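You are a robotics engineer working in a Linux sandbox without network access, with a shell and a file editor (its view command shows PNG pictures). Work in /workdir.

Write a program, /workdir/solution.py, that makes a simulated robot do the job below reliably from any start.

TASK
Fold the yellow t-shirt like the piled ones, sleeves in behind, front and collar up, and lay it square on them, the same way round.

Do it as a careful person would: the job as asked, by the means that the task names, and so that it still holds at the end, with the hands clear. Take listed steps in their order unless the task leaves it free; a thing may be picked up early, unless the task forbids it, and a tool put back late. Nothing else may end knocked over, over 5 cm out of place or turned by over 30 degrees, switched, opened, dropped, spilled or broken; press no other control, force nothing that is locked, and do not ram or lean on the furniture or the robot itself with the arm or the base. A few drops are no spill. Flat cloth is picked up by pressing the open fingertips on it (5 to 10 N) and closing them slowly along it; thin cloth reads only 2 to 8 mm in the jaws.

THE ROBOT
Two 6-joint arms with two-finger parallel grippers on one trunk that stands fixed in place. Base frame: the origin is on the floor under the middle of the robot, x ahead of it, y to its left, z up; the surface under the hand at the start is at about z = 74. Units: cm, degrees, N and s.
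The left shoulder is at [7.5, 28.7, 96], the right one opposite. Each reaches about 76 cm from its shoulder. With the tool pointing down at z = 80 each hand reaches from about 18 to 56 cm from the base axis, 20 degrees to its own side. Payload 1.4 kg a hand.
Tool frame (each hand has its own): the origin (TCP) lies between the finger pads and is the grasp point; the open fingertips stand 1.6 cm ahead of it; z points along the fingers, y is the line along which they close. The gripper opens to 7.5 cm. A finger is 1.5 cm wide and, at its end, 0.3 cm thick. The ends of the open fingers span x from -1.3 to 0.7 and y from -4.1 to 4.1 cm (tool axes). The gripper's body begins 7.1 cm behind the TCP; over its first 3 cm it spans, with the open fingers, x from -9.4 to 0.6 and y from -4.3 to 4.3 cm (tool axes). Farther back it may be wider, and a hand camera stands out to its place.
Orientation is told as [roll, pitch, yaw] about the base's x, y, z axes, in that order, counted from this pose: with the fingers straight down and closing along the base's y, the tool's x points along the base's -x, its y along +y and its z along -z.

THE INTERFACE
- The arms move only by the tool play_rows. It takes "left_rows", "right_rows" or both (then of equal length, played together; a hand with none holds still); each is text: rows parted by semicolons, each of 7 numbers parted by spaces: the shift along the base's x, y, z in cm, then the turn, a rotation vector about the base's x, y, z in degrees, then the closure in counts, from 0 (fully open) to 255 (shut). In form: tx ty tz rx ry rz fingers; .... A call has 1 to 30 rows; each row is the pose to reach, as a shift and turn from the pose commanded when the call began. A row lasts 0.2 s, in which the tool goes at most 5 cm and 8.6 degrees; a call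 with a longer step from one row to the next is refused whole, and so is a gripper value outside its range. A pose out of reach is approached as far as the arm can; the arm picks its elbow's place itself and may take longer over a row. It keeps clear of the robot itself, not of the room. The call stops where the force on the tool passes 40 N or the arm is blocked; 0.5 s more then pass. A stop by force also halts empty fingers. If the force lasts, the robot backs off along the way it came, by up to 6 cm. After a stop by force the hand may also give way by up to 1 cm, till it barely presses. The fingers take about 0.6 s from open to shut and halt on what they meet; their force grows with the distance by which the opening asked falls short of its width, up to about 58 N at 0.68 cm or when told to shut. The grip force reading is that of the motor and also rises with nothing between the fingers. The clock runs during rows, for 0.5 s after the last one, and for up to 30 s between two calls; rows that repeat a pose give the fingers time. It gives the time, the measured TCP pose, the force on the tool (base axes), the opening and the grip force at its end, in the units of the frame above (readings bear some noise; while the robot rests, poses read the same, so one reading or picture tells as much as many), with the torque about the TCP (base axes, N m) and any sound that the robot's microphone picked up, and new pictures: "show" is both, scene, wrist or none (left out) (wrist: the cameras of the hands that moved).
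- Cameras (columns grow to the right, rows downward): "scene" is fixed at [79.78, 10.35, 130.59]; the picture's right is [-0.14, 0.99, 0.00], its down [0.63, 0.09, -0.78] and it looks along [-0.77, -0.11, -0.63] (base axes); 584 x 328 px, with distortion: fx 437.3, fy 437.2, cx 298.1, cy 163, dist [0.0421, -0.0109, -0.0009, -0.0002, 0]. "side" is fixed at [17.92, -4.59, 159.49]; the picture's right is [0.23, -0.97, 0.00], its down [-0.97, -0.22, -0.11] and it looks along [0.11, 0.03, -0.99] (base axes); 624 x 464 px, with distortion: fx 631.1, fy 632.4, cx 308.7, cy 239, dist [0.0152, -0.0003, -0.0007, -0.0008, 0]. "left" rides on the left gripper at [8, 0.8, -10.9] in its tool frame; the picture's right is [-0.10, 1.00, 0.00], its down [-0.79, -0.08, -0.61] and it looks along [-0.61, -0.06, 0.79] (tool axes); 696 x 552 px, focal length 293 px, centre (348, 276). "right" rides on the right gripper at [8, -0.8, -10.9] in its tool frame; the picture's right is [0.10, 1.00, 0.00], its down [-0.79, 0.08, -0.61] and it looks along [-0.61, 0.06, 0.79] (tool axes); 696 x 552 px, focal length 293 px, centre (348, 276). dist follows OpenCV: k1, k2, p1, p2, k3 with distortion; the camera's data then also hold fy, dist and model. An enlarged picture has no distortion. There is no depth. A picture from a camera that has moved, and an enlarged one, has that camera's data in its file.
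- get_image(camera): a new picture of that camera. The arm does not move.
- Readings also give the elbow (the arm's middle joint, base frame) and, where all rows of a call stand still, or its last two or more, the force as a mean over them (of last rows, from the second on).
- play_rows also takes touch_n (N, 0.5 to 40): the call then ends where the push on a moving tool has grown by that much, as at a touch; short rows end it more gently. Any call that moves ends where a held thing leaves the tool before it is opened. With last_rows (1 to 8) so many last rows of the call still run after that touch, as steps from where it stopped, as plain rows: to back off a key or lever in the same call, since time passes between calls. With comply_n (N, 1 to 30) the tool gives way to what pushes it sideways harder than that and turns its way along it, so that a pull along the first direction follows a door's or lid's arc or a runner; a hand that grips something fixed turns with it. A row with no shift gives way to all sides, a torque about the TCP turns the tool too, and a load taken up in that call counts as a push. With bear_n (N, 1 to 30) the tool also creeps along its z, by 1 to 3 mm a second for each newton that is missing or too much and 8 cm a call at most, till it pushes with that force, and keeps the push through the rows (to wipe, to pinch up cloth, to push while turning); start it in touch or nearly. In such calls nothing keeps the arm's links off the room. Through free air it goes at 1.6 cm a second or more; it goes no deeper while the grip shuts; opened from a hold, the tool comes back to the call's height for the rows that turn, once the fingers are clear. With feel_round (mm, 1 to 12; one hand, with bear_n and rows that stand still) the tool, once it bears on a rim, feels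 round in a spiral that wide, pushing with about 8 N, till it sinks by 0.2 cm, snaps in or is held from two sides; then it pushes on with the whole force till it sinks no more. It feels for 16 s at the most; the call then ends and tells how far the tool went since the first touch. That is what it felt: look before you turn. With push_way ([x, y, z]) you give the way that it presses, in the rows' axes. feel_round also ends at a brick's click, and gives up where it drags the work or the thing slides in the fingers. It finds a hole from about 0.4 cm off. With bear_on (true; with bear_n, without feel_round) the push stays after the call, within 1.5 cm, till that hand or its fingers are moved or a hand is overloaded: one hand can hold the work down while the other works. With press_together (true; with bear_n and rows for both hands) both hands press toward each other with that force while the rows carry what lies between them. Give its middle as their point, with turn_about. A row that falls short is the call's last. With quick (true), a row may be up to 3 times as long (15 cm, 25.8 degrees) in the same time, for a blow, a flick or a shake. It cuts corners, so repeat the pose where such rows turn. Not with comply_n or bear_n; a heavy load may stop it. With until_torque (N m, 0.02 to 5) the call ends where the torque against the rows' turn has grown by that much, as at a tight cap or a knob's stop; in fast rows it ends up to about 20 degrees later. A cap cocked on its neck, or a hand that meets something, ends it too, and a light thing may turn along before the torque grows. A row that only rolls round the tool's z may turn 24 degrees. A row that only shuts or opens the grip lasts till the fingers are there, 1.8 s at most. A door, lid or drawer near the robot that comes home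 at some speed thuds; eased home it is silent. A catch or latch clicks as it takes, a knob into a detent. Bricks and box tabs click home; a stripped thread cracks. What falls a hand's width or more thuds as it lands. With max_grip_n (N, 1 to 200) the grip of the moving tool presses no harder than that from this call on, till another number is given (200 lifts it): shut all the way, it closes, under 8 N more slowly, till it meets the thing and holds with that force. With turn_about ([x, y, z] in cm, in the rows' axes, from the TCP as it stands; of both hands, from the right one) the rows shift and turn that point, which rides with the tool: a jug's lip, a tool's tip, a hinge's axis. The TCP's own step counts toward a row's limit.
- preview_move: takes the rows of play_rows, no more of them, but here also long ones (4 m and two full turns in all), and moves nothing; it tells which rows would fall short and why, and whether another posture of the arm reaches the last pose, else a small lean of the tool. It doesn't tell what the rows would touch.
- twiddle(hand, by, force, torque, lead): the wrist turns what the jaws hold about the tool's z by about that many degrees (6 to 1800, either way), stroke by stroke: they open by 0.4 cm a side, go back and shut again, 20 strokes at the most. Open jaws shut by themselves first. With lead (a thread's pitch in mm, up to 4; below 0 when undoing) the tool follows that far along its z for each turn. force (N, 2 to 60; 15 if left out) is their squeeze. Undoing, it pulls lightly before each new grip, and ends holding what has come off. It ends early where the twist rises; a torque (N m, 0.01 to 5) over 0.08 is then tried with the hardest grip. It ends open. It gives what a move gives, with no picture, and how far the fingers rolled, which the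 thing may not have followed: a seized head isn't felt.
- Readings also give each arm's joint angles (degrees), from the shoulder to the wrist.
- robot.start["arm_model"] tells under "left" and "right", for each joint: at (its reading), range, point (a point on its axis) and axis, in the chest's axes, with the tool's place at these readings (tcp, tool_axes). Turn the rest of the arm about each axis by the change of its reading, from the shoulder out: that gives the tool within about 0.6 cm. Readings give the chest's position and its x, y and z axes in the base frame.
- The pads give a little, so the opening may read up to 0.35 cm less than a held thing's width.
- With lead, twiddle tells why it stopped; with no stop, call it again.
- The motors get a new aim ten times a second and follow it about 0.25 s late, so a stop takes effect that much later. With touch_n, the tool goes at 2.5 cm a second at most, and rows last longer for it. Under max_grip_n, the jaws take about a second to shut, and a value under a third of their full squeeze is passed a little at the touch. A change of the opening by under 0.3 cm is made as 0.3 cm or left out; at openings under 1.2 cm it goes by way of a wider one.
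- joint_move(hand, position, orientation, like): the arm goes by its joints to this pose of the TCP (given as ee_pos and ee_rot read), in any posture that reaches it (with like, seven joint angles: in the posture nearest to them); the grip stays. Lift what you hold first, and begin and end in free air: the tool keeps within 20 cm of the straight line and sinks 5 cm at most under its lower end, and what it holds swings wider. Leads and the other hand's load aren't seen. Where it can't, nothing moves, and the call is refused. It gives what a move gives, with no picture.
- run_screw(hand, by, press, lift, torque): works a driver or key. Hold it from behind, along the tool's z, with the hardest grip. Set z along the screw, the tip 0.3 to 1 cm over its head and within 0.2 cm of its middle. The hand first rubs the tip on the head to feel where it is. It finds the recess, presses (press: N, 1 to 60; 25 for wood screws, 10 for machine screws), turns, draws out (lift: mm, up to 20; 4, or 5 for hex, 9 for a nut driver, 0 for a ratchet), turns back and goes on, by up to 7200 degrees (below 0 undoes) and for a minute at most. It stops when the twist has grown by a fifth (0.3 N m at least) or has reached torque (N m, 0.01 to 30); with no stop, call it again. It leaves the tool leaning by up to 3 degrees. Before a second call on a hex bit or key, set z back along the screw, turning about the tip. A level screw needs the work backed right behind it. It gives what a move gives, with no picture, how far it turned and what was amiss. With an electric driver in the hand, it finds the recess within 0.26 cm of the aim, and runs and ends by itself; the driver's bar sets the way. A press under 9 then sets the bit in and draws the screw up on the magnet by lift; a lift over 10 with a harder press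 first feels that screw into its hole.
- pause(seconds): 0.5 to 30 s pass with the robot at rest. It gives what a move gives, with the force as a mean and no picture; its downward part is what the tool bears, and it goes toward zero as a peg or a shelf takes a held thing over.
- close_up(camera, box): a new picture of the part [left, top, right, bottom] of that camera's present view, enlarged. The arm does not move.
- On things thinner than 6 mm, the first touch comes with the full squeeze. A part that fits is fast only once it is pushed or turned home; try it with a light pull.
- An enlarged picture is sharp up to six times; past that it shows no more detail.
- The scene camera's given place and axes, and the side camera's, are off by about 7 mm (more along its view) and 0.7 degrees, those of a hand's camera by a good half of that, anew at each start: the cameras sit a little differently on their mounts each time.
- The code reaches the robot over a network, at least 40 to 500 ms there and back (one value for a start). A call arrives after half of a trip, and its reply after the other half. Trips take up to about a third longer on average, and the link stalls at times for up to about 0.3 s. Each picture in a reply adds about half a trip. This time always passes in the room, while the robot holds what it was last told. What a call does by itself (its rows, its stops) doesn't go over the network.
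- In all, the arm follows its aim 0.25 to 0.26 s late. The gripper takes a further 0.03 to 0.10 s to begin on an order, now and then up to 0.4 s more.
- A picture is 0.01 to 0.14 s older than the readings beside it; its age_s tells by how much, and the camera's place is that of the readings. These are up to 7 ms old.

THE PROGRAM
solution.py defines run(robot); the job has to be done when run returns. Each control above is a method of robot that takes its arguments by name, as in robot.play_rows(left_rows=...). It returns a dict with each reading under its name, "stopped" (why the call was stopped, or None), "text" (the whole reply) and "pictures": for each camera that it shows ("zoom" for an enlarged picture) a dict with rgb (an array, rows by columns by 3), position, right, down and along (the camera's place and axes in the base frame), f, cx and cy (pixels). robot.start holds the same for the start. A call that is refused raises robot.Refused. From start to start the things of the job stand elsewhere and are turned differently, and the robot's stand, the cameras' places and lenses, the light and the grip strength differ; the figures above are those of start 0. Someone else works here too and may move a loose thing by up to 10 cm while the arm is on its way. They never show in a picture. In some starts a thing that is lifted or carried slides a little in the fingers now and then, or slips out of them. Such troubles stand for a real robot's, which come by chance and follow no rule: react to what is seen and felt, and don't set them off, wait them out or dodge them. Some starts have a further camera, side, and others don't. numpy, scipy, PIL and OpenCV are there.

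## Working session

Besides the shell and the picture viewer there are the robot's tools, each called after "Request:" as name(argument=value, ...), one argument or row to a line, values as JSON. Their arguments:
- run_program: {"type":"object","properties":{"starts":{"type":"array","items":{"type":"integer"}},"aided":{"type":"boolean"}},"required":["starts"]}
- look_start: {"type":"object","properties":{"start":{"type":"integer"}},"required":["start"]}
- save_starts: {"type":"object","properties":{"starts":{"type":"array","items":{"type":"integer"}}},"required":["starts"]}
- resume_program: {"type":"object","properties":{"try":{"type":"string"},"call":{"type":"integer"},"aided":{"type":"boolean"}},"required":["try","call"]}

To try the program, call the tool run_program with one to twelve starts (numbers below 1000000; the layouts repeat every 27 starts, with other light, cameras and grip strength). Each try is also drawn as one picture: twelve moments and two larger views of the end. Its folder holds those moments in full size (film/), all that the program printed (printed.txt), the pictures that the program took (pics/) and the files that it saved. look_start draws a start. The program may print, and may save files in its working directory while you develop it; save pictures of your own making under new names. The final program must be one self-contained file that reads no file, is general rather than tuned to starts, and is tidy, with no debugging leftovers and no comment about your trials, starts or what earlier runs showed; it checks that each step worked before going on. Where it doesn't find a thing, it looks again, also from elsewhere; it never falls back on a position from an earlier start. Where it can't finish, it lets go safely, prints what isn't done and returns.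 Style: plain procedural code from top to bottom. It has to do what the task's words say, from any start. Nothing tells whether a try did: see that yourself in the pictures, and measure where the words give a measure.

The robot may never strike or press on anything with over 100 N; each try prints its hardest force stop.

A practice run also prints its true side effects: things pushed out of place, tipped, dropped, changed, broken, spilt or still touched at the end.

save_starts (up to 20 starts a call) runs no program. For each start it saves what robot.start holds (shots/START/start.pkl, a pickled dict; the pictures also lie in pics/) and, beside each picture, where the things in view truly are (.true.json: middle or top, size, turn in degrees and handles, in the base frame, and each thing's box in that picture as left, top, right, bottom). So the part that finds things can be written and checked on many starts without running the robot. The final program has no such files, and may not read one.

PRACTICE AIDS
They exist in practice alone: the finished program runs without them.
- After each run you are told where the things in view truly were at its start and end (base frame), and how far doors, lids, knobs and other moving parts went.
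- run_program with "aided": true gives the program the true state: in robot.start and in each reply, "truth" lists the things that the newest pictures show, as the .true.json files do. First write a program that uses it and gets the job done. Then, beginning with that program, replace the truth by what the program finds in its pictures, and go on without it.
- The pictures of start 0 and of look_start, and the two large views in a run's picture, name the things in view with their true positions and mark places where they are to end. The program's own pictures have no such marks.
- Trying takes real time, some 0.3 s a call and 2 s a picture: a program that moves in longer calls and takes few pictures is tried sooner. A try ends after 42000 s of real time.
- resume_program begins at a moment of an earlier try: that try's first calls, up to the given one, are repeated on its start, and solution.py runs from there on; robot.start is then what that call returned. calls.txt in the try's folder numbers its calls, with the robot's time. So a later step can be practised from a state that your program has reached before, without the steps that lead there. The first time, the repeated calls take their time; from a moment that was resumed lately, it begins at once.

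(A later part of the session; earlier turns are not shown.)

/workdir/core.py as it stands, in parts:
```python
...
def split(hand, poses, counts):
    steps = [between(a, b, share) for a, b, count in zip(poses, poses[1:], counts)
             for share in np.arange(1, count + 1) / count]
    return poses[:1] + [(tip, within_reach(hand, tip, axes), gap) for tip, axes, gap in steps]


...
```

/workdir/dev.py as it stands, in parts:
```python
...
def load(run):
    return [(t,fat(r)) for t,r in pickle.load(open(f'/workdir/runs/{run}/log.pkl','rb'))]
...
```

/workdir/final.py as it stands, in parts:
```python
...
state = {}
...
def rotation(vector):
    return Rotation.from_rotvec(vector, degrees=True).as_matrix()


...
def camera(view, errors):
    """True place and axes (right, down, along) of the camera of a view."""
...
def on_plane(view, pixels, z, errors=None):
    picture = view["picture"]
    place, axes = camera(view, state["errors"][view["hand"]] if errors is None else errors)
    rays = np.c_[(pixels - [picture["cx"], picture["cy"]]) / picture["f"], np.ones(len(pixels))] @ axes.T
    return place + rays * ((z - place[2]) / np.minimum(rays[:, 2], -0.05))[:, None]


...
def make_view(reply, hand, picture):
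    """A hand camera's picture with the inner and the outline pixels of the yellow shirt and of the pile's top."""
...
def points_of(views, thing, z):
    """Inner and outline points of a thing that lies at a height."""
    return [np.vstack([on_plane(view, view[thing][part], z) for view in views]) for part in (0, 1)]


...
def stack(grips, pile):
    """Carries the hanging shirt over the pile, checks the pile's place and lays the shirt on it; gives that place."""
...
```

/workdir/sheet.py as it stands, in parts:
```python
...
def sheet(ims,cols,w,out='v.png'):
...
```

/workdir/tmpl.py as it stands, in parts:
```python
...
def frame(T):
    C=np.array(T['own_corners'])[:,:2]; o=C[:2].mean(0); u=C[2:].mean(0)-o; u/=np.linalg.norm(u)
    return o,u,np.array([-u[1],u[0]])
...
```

View /workdir/runs/015_start21/film.png

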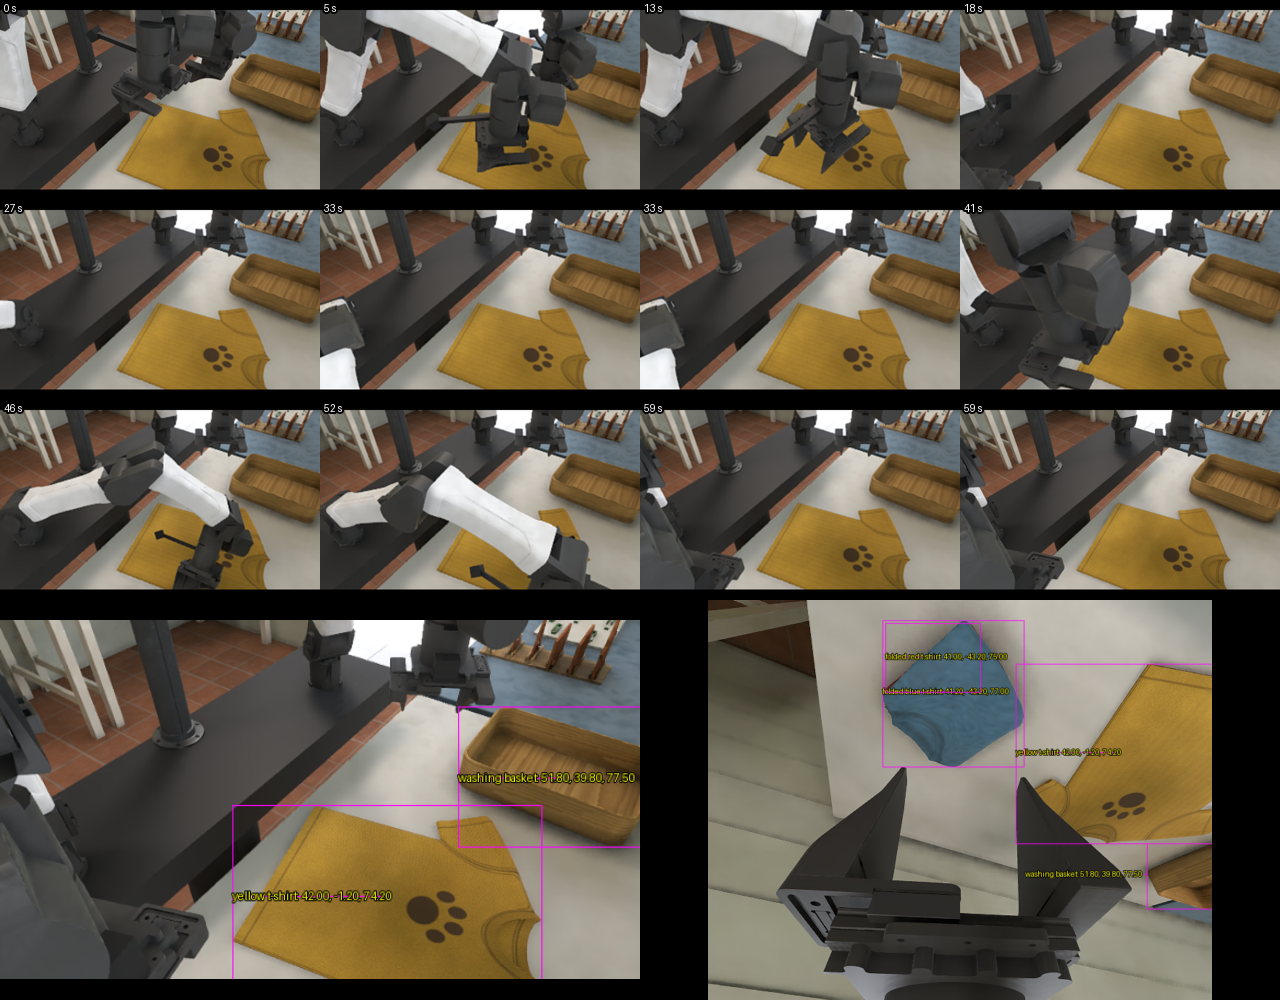

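```bash
cd /workdir && cat > strips.py <<'E'
"""Mosaic of the two side views, fingers masked out."""
import sys,re,pickle,cv2,numpy as np,sheet
import final as F
from dev import load
def runlog(n,s):
    d=f'{int(n):03d}_start{s}'; F.state.update(pickle.load(open(f'runs/{d}/state.pkl','rb'))); return load(d)
def tr(L,name,tag=None):
    for t,r in L[::-1]:
        if tag and t!=tag: continue
        for x in r.get('truth') or []:
            if name in x['name']: return x
def ortho(v,frame,z,u0,u1,w,k=10):
    U,V=np.meshgrid(np.arange(u1,u0,-1/k),np.arange(w,-w,-1/k),indexing='ij')
    P=np.r_[frame[:2],z]+np.stack([U,V,0*U],-1)@F.rotation(frame[2]*F.Z).T
    c,A=F.camera(v,F.state['errors'][v['hand']]); l=(P-c)@A; p=v['picture']
    uv=(l[...,:2]/np.maximum(l[...,2:],.1)*p['f']+[p['cx'],p['cy']]).astype(np.float32)
    im=cv2.remap(p['rgb'][:,:,::-1].copy(),uv[...,0],uv[...,1],1)
    return (255*(im/255.)**.8).astype(np.uint8)
def views(L,tag):
    return [F.make_view(r,h,r['pictures'][h]) for t,r in L if t==tag for h in F.HANDS if h in r.get('pictures',{})]
def merge(ims):
    s=[cv2.GaussianBlur(cv2.cvtColor(i,cv2.COLOR_BGR2HSV)[...,1:].astype(np.float32)@np.float32([1,1]),(0,0),1) for i in ims]
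    return np.where((s[0]>s[1]-45)[...,None],ims[0],ims[1])
if __name__=='__main__':
    ims=[]; tag=sys.argv[1]; cols=int(sys.argv[2])
    for a in sys.argv[3:]:
        n,runs=a.split(':')
        for s in runs.split(','):
            L=runlog(n,s); vs=views(L,tag)[-2:]
            if not vs: continue
            if tag in('after1','after2'):
                inner,edge=F.points_of(vs,'shirt',74.5); c=(edge[:,:2].min(0)+edge[:,:2].max(0))/2
                y=[x for x in L[0][1]['truth'] if 'yellow' in x['name']] if L[0][1].get('truth') else None
                h=float(re.findall(r'frame \[\s*\S+\s+\S+\s+(\S+?)\s*\]',open(f'runs/{int(n):03d}_start{s}/trace.txt').read())[0])
                ims.append((merge([ortho(v,np.r_[c,h],74.7,-24,24,13 if tag=='after2' else 19) for v in vs]),f'{n}:{s}'))
            else:
                B=tr(L,'blue',tag); 
                f=np.r_[B['centre'][:2],B['yaw']+90] if B else np.array(re.findall(r'pilefit \[(.*?)\]',open(f'runs/{int(n):03d}_start{s}/trace.txt').read())[-1].split(),float)
                for v in vs:
                    im=ortho(v,f,79.5,-15,15,15,12); cv2.rectangle(im,(180-108,180-119),(180+108,180+119),(0,255,0),1); ims.append((im,f'{n}:{s} {tag}'))
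    sheet.sheet(ims,cols,1900//cols)
E
python3 strips.py after2 11 12:0,1,17,18,20,22,23,4,9,12,12 14:15,21,25,26,14,11,7,8,3,12,6; cp v.png v2.png; python3 strips.py after1 8 12:0,1,17,18,20,22,23,4,9,12 14:15,21,25,26,14,11,7,8,3,12,6
```

```text
(no output)
```

View /workdir/v2.png

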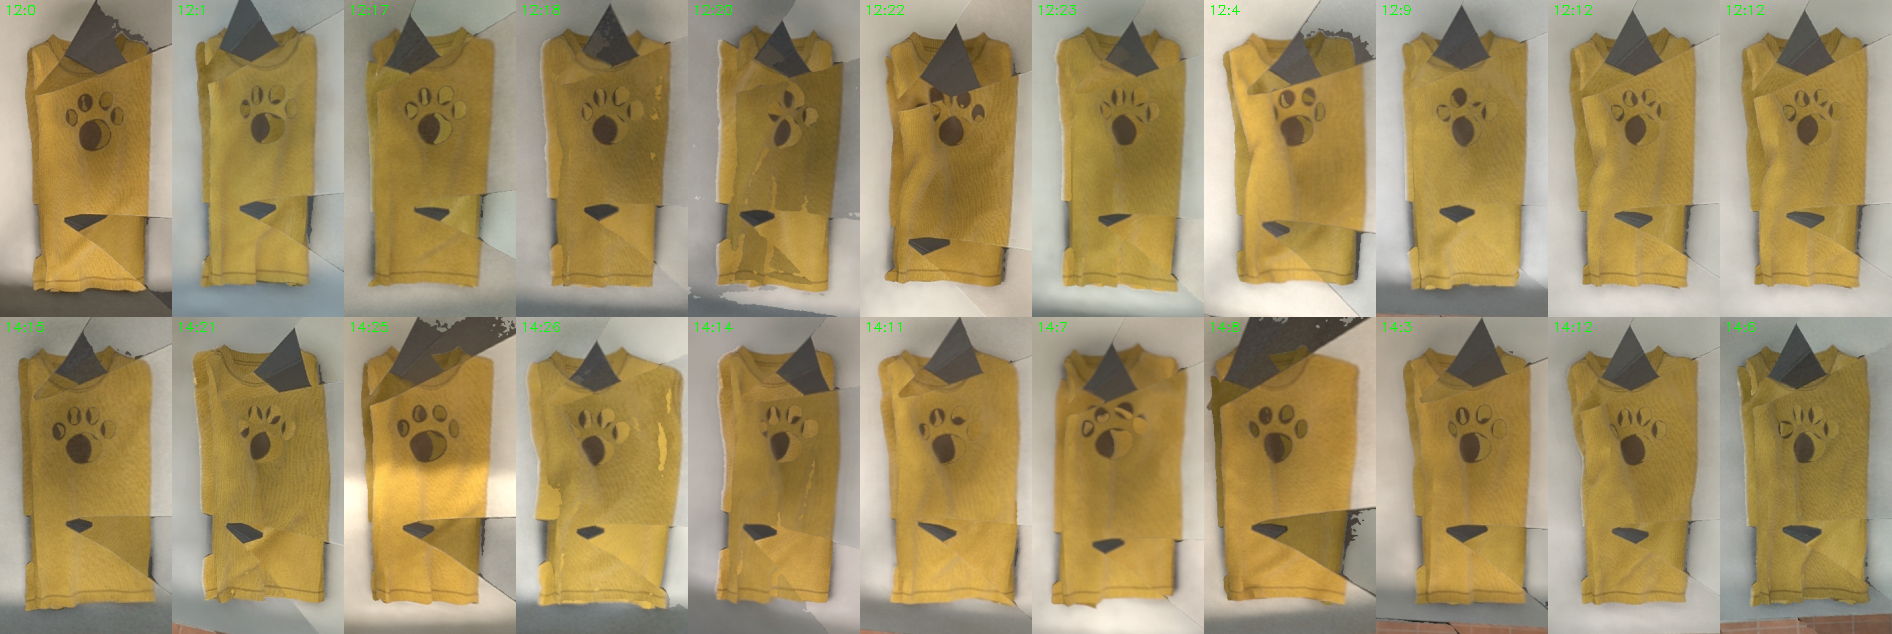

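View /workdir/v.png

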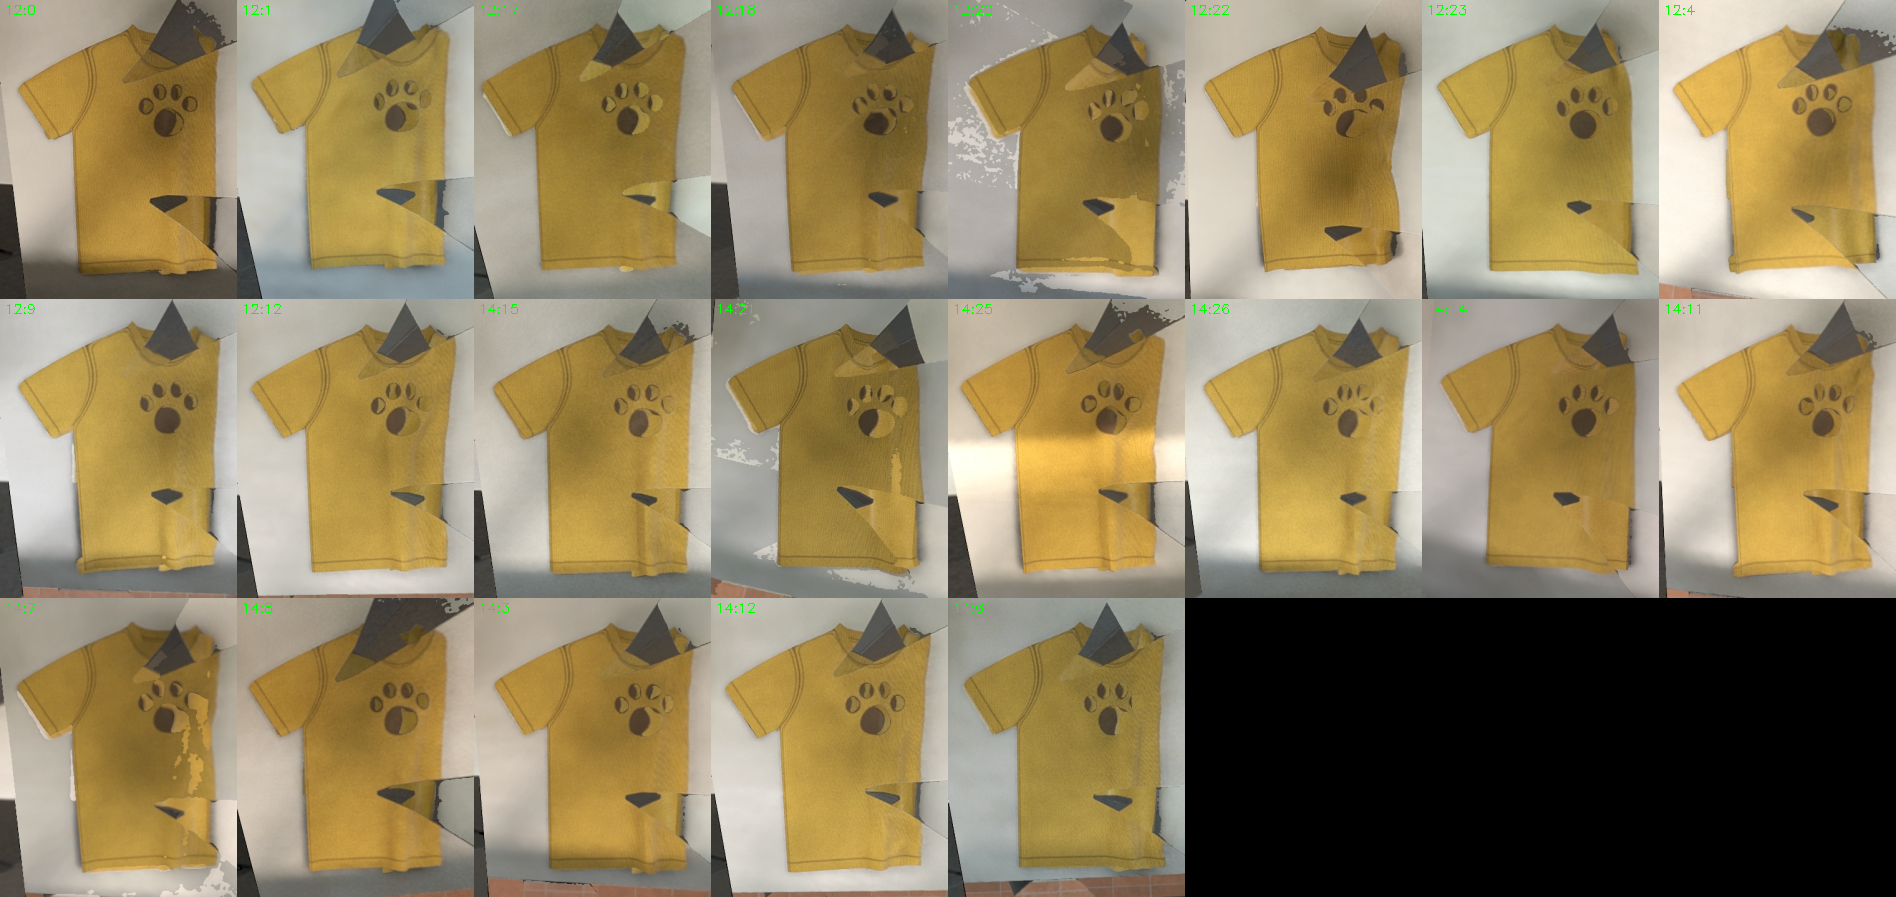

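```bash
cd /workdir && python3 - <<'E'
from strips import *
for s in (15,21,25,26,14,11,7,8,3,12,6):
    L=runlog(14,s); a,b=tr(L,'yellow','after3'),tr(L,'yellow','patted')
    print(s,a['top_z'],b['top_z'],a['centre'],b['centre'],a.get('size'))
print(a); print(tr(L,'blue'))
E
python3 sheet.py 4 470 014:6,11 after3,patted right
```

```text
15 82.2 81.6 [40.6, -48.9, 79.4] [40.5, -48.9, 79.2] None
21 82.6 81.8 [39.6, -40.3, 79.6] [39.8, -40.3, 79.3] None
25 82.5 82.3 [43.4, -39.8, 79.7] [43.5, -39.8, 79.5] None
26 82.1 81.5 [38.5, -47.0, 78.9] [38.5, -47.0, 78.7] None
14 83.0 82.4 [35.9, -39.0, 80.1] [36.0, -38.9, 79.7] None
11 81.6 81.6 [32.6, -44.6, 79.5] [32.5, -44.6, 79.3] None
7 82.0 81.8 [38.7, -41.9, 79.6] [38.5, -41.9, 79.4] None
8 82.7 81.7 [38.6, -44.4, 79.4] [38.5, -44.4, 79.2] None
3 82.1 81.6 [38.8, -43.1, 79.5] [38.6, -43.1, 79.3] None
12 82.2 81.7 [43.1, -41.8, 79.6] [42.9, -41.8, 79.3] None
6 81.8 81.6 [39.3, -39.5, 79.5] [39.2, -39.5, 79.3] None
{'name': 'yellow t-shirt', 'centre': [39.3, -39.5, 79.5], 'corners': [[31.2, -31.4, 78.9], [31.2, -47.5, 79.0], [47.5, -48.8, 78.6], [48.2, -30.0, 78.9]], 'top_z': 81.8, 'own_corners': [[47.7, -36.9, 79.0], [46.8, -44.6, 79.4], [43.8, -41.8, 79.6], [43.8, -43.3, 80.9]], 'lies_open': 0.28, 'neck': [48.9, -38.7, 78.2]}
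{'name': 'folded blue t-shirt', 'centre': [39.5, -39.1, 77.0], 'size': [18.0, 19.9, 2.0], 'yaw': -89.0, 'tilt': 0, 'foot_top_z': [76.0, 78.1]}
```

View /workdir/runs/014_start6/film.png

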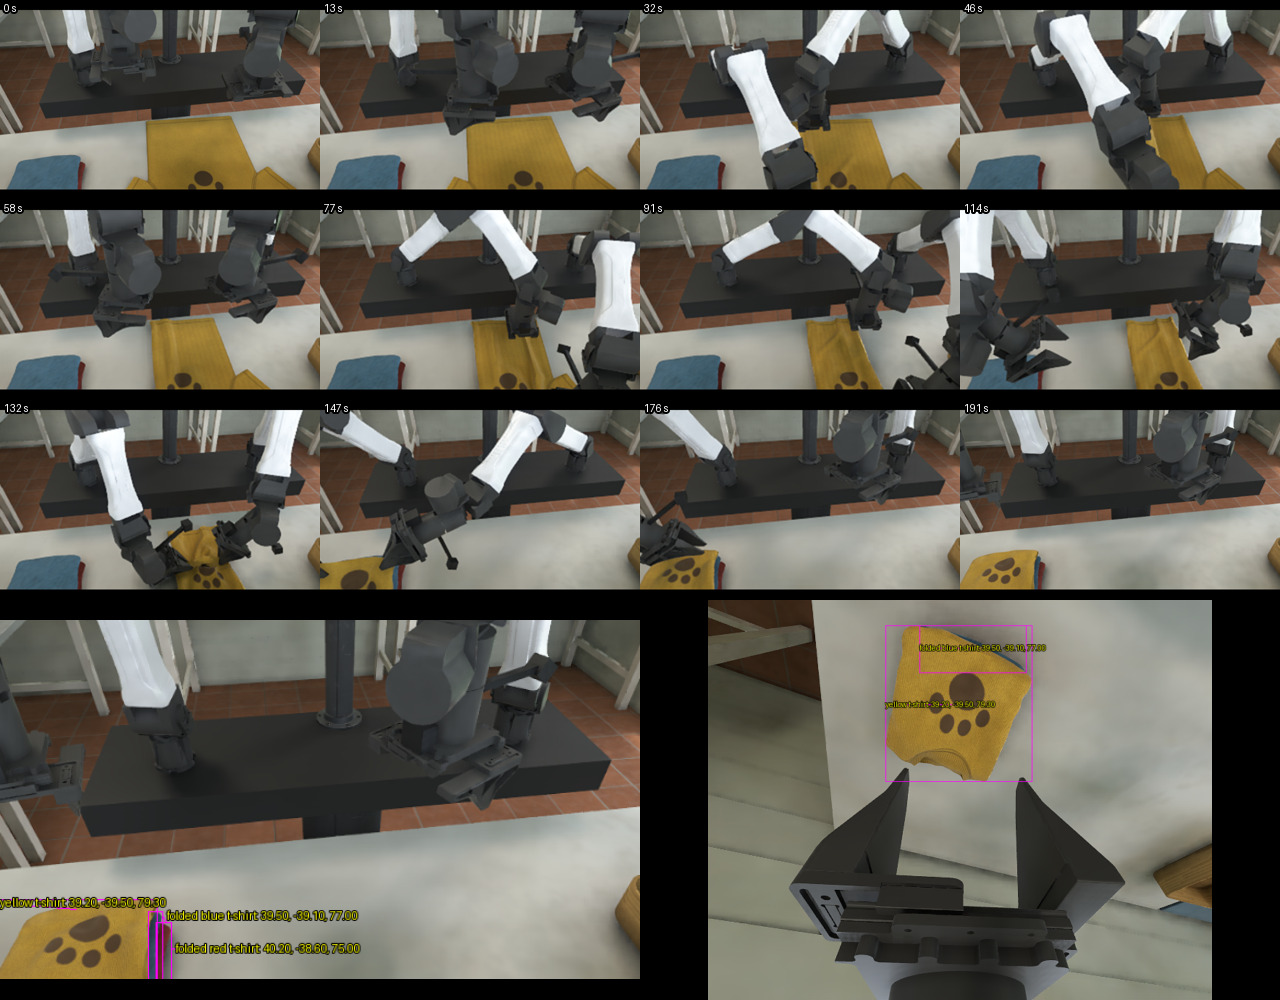

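```bash
cd /workdir && cat > hov.py <<'E'
from strips import *
ims=[]
for a in sys.argv[1:]:
  n,runs=a.split(':')
  for s in runs.split(','):
    L=runlog(n,s); prev=None; out=f'{n}:{s}'
    for k,(pt,ht) in enumerate((('survey','hover1'),('after1','hover2'),('after2','hover3'))):
        P=views(L,pt); H=views(L,ht)
        if not H: continue
        P=P[-8:] if k==0 else P[:2]; v=H[0]
        inner,edge=F.points_of(P,'shirt',F.CLOTH+.3*(k>0))
        hull=cv2.convexHull(edge[:,:2].astype(np.float32))[:,0]
        from scipy.spatial import cKDTree
        T=cKDTree(edge[:,:2])
        O=[F.on_plane(v,v['shirt'][1],F.CLOTH+h) for h in(0,.6,1.2)]
        near=np.linalg.norm(O[0]-v['picture']['position'],axis=1)<32
        d=np.min([T.query(o[near][:,:2])[0] for o in O],0)
        out+=f' | {near.sum()} '+str(np.percentile(d,[50,75,90]).round(1))
        im=v['picture']['rgb'][:,:,::-1].copy()
        for p,x in zip(v['shirt'][1][near].astype(int),d): cv2.circle(im,tuple(map(int,p)),2,(0,0,255) if x>1.5 else (0,255,0),-1)
        if np.percentile(d,90)>1.2: ims.append((im,f'{s} {ht}'))
    print(out)
sheet.sheet(ims[:15],5,380)
E
python3 hov.py 14:15,21,25,26,14,11,7,8,3,12,6 12:0,1,17,18,22,23,4,9,12
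```

```text
14:15 | 712 [0.1 0.1 0.1] | 370 [0.1 0.3 0.7] | 103 [0.5 1.3 1.7]
14:21 | 359 [0.  0.2 0.2] | 722 [1.8 2.6 4.5] | 213 [0.4 0.7 1.1]
14:25 | 649 [0.1 0.1 0.1] | 692 [1.1 1.7 2.7] | 247 [0.6 0.9 2.1]
14:26 | 662 [0.  0.1 0.1] | 735 [0.1 0.2 0.3] | 223 [1.3 1.9 2.1]
14:14 | 313 [0.1 0.2 0.2] | 700 [0.1 0.2 2.6] | 134 [0.3 0.3 0.5]
14:11 | 678 [0.1 0.1 0.1] | 740 [0.2 0.2 0.5] | 165 [0.6 1.1 2. ]
14:7 | 671 [0.1 0.1 0.1] | 670 [2.1 3.  4. ] | 243 [0.4 1.1 1.5]
14:8 | 700 [0.1 0.1 0.2] | 711 [0.1 0.3 1.2] | 245 [0.4 0.5 1.9]
14:3 | 676 [0.1 0.1 0.1] | 737 [0.1 0.2 0.3] | 89 [1.3 2.  2.6]
14:12 | 682 [0.1 0.1 0.2] | 725 [0.1 0.2 0.4] | 232 [0.3 0.4 1.2]
14:6 | 671 [0.1 0.1 0.2] | 745 [0.1 0.2 0.8] | 210 [0.2 0.9 1.9]
12:0 | 666 [0.1 0.1 0.2] | 714 [0.1 0.2 0.3] | 95 [1.4 2.2 2.6]
12:1 | 697 [0.1 0.1 0.1] | 727 [0.2 0.2 1.3] | 194 [0.4 2.  2.8]
12:17 | 676 [0.1 0.1 0.1] | 727 [0.1 0.1 0.3] | 234 [0.4 0.5 1.2]
12:18 | 662 [0.1 0.1 0.1] | 684 [0.2 0.3 0.4] | 163 [0.3 1.1 1.9]
12:22 | 691 [0.1 0.2 0.3] | 672 [0.9 1.7 2.5] | 195 [0.3 0.5 0.7]
12:23 | 553 [0.  0.1 0.1] | 711 [0.1 0.2 1.1] | 187 [0.5 0.7 0.9]
12:4 | 571 [0.  0.1 0.2] | 711 [0.1 0.3 0.5] | 257 [0.3 0.4 0.5]
12:9 | 670 [0.1 0.1 0.2] | 743 [0.1 0.2 0.3] | 279 [1.6 2.1 2.5]
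12:12 | 687 [0.1 0.1 0.2] | 718 [0.1 0.2 0.4] | 250 [0.4 0.7 1.1]
```

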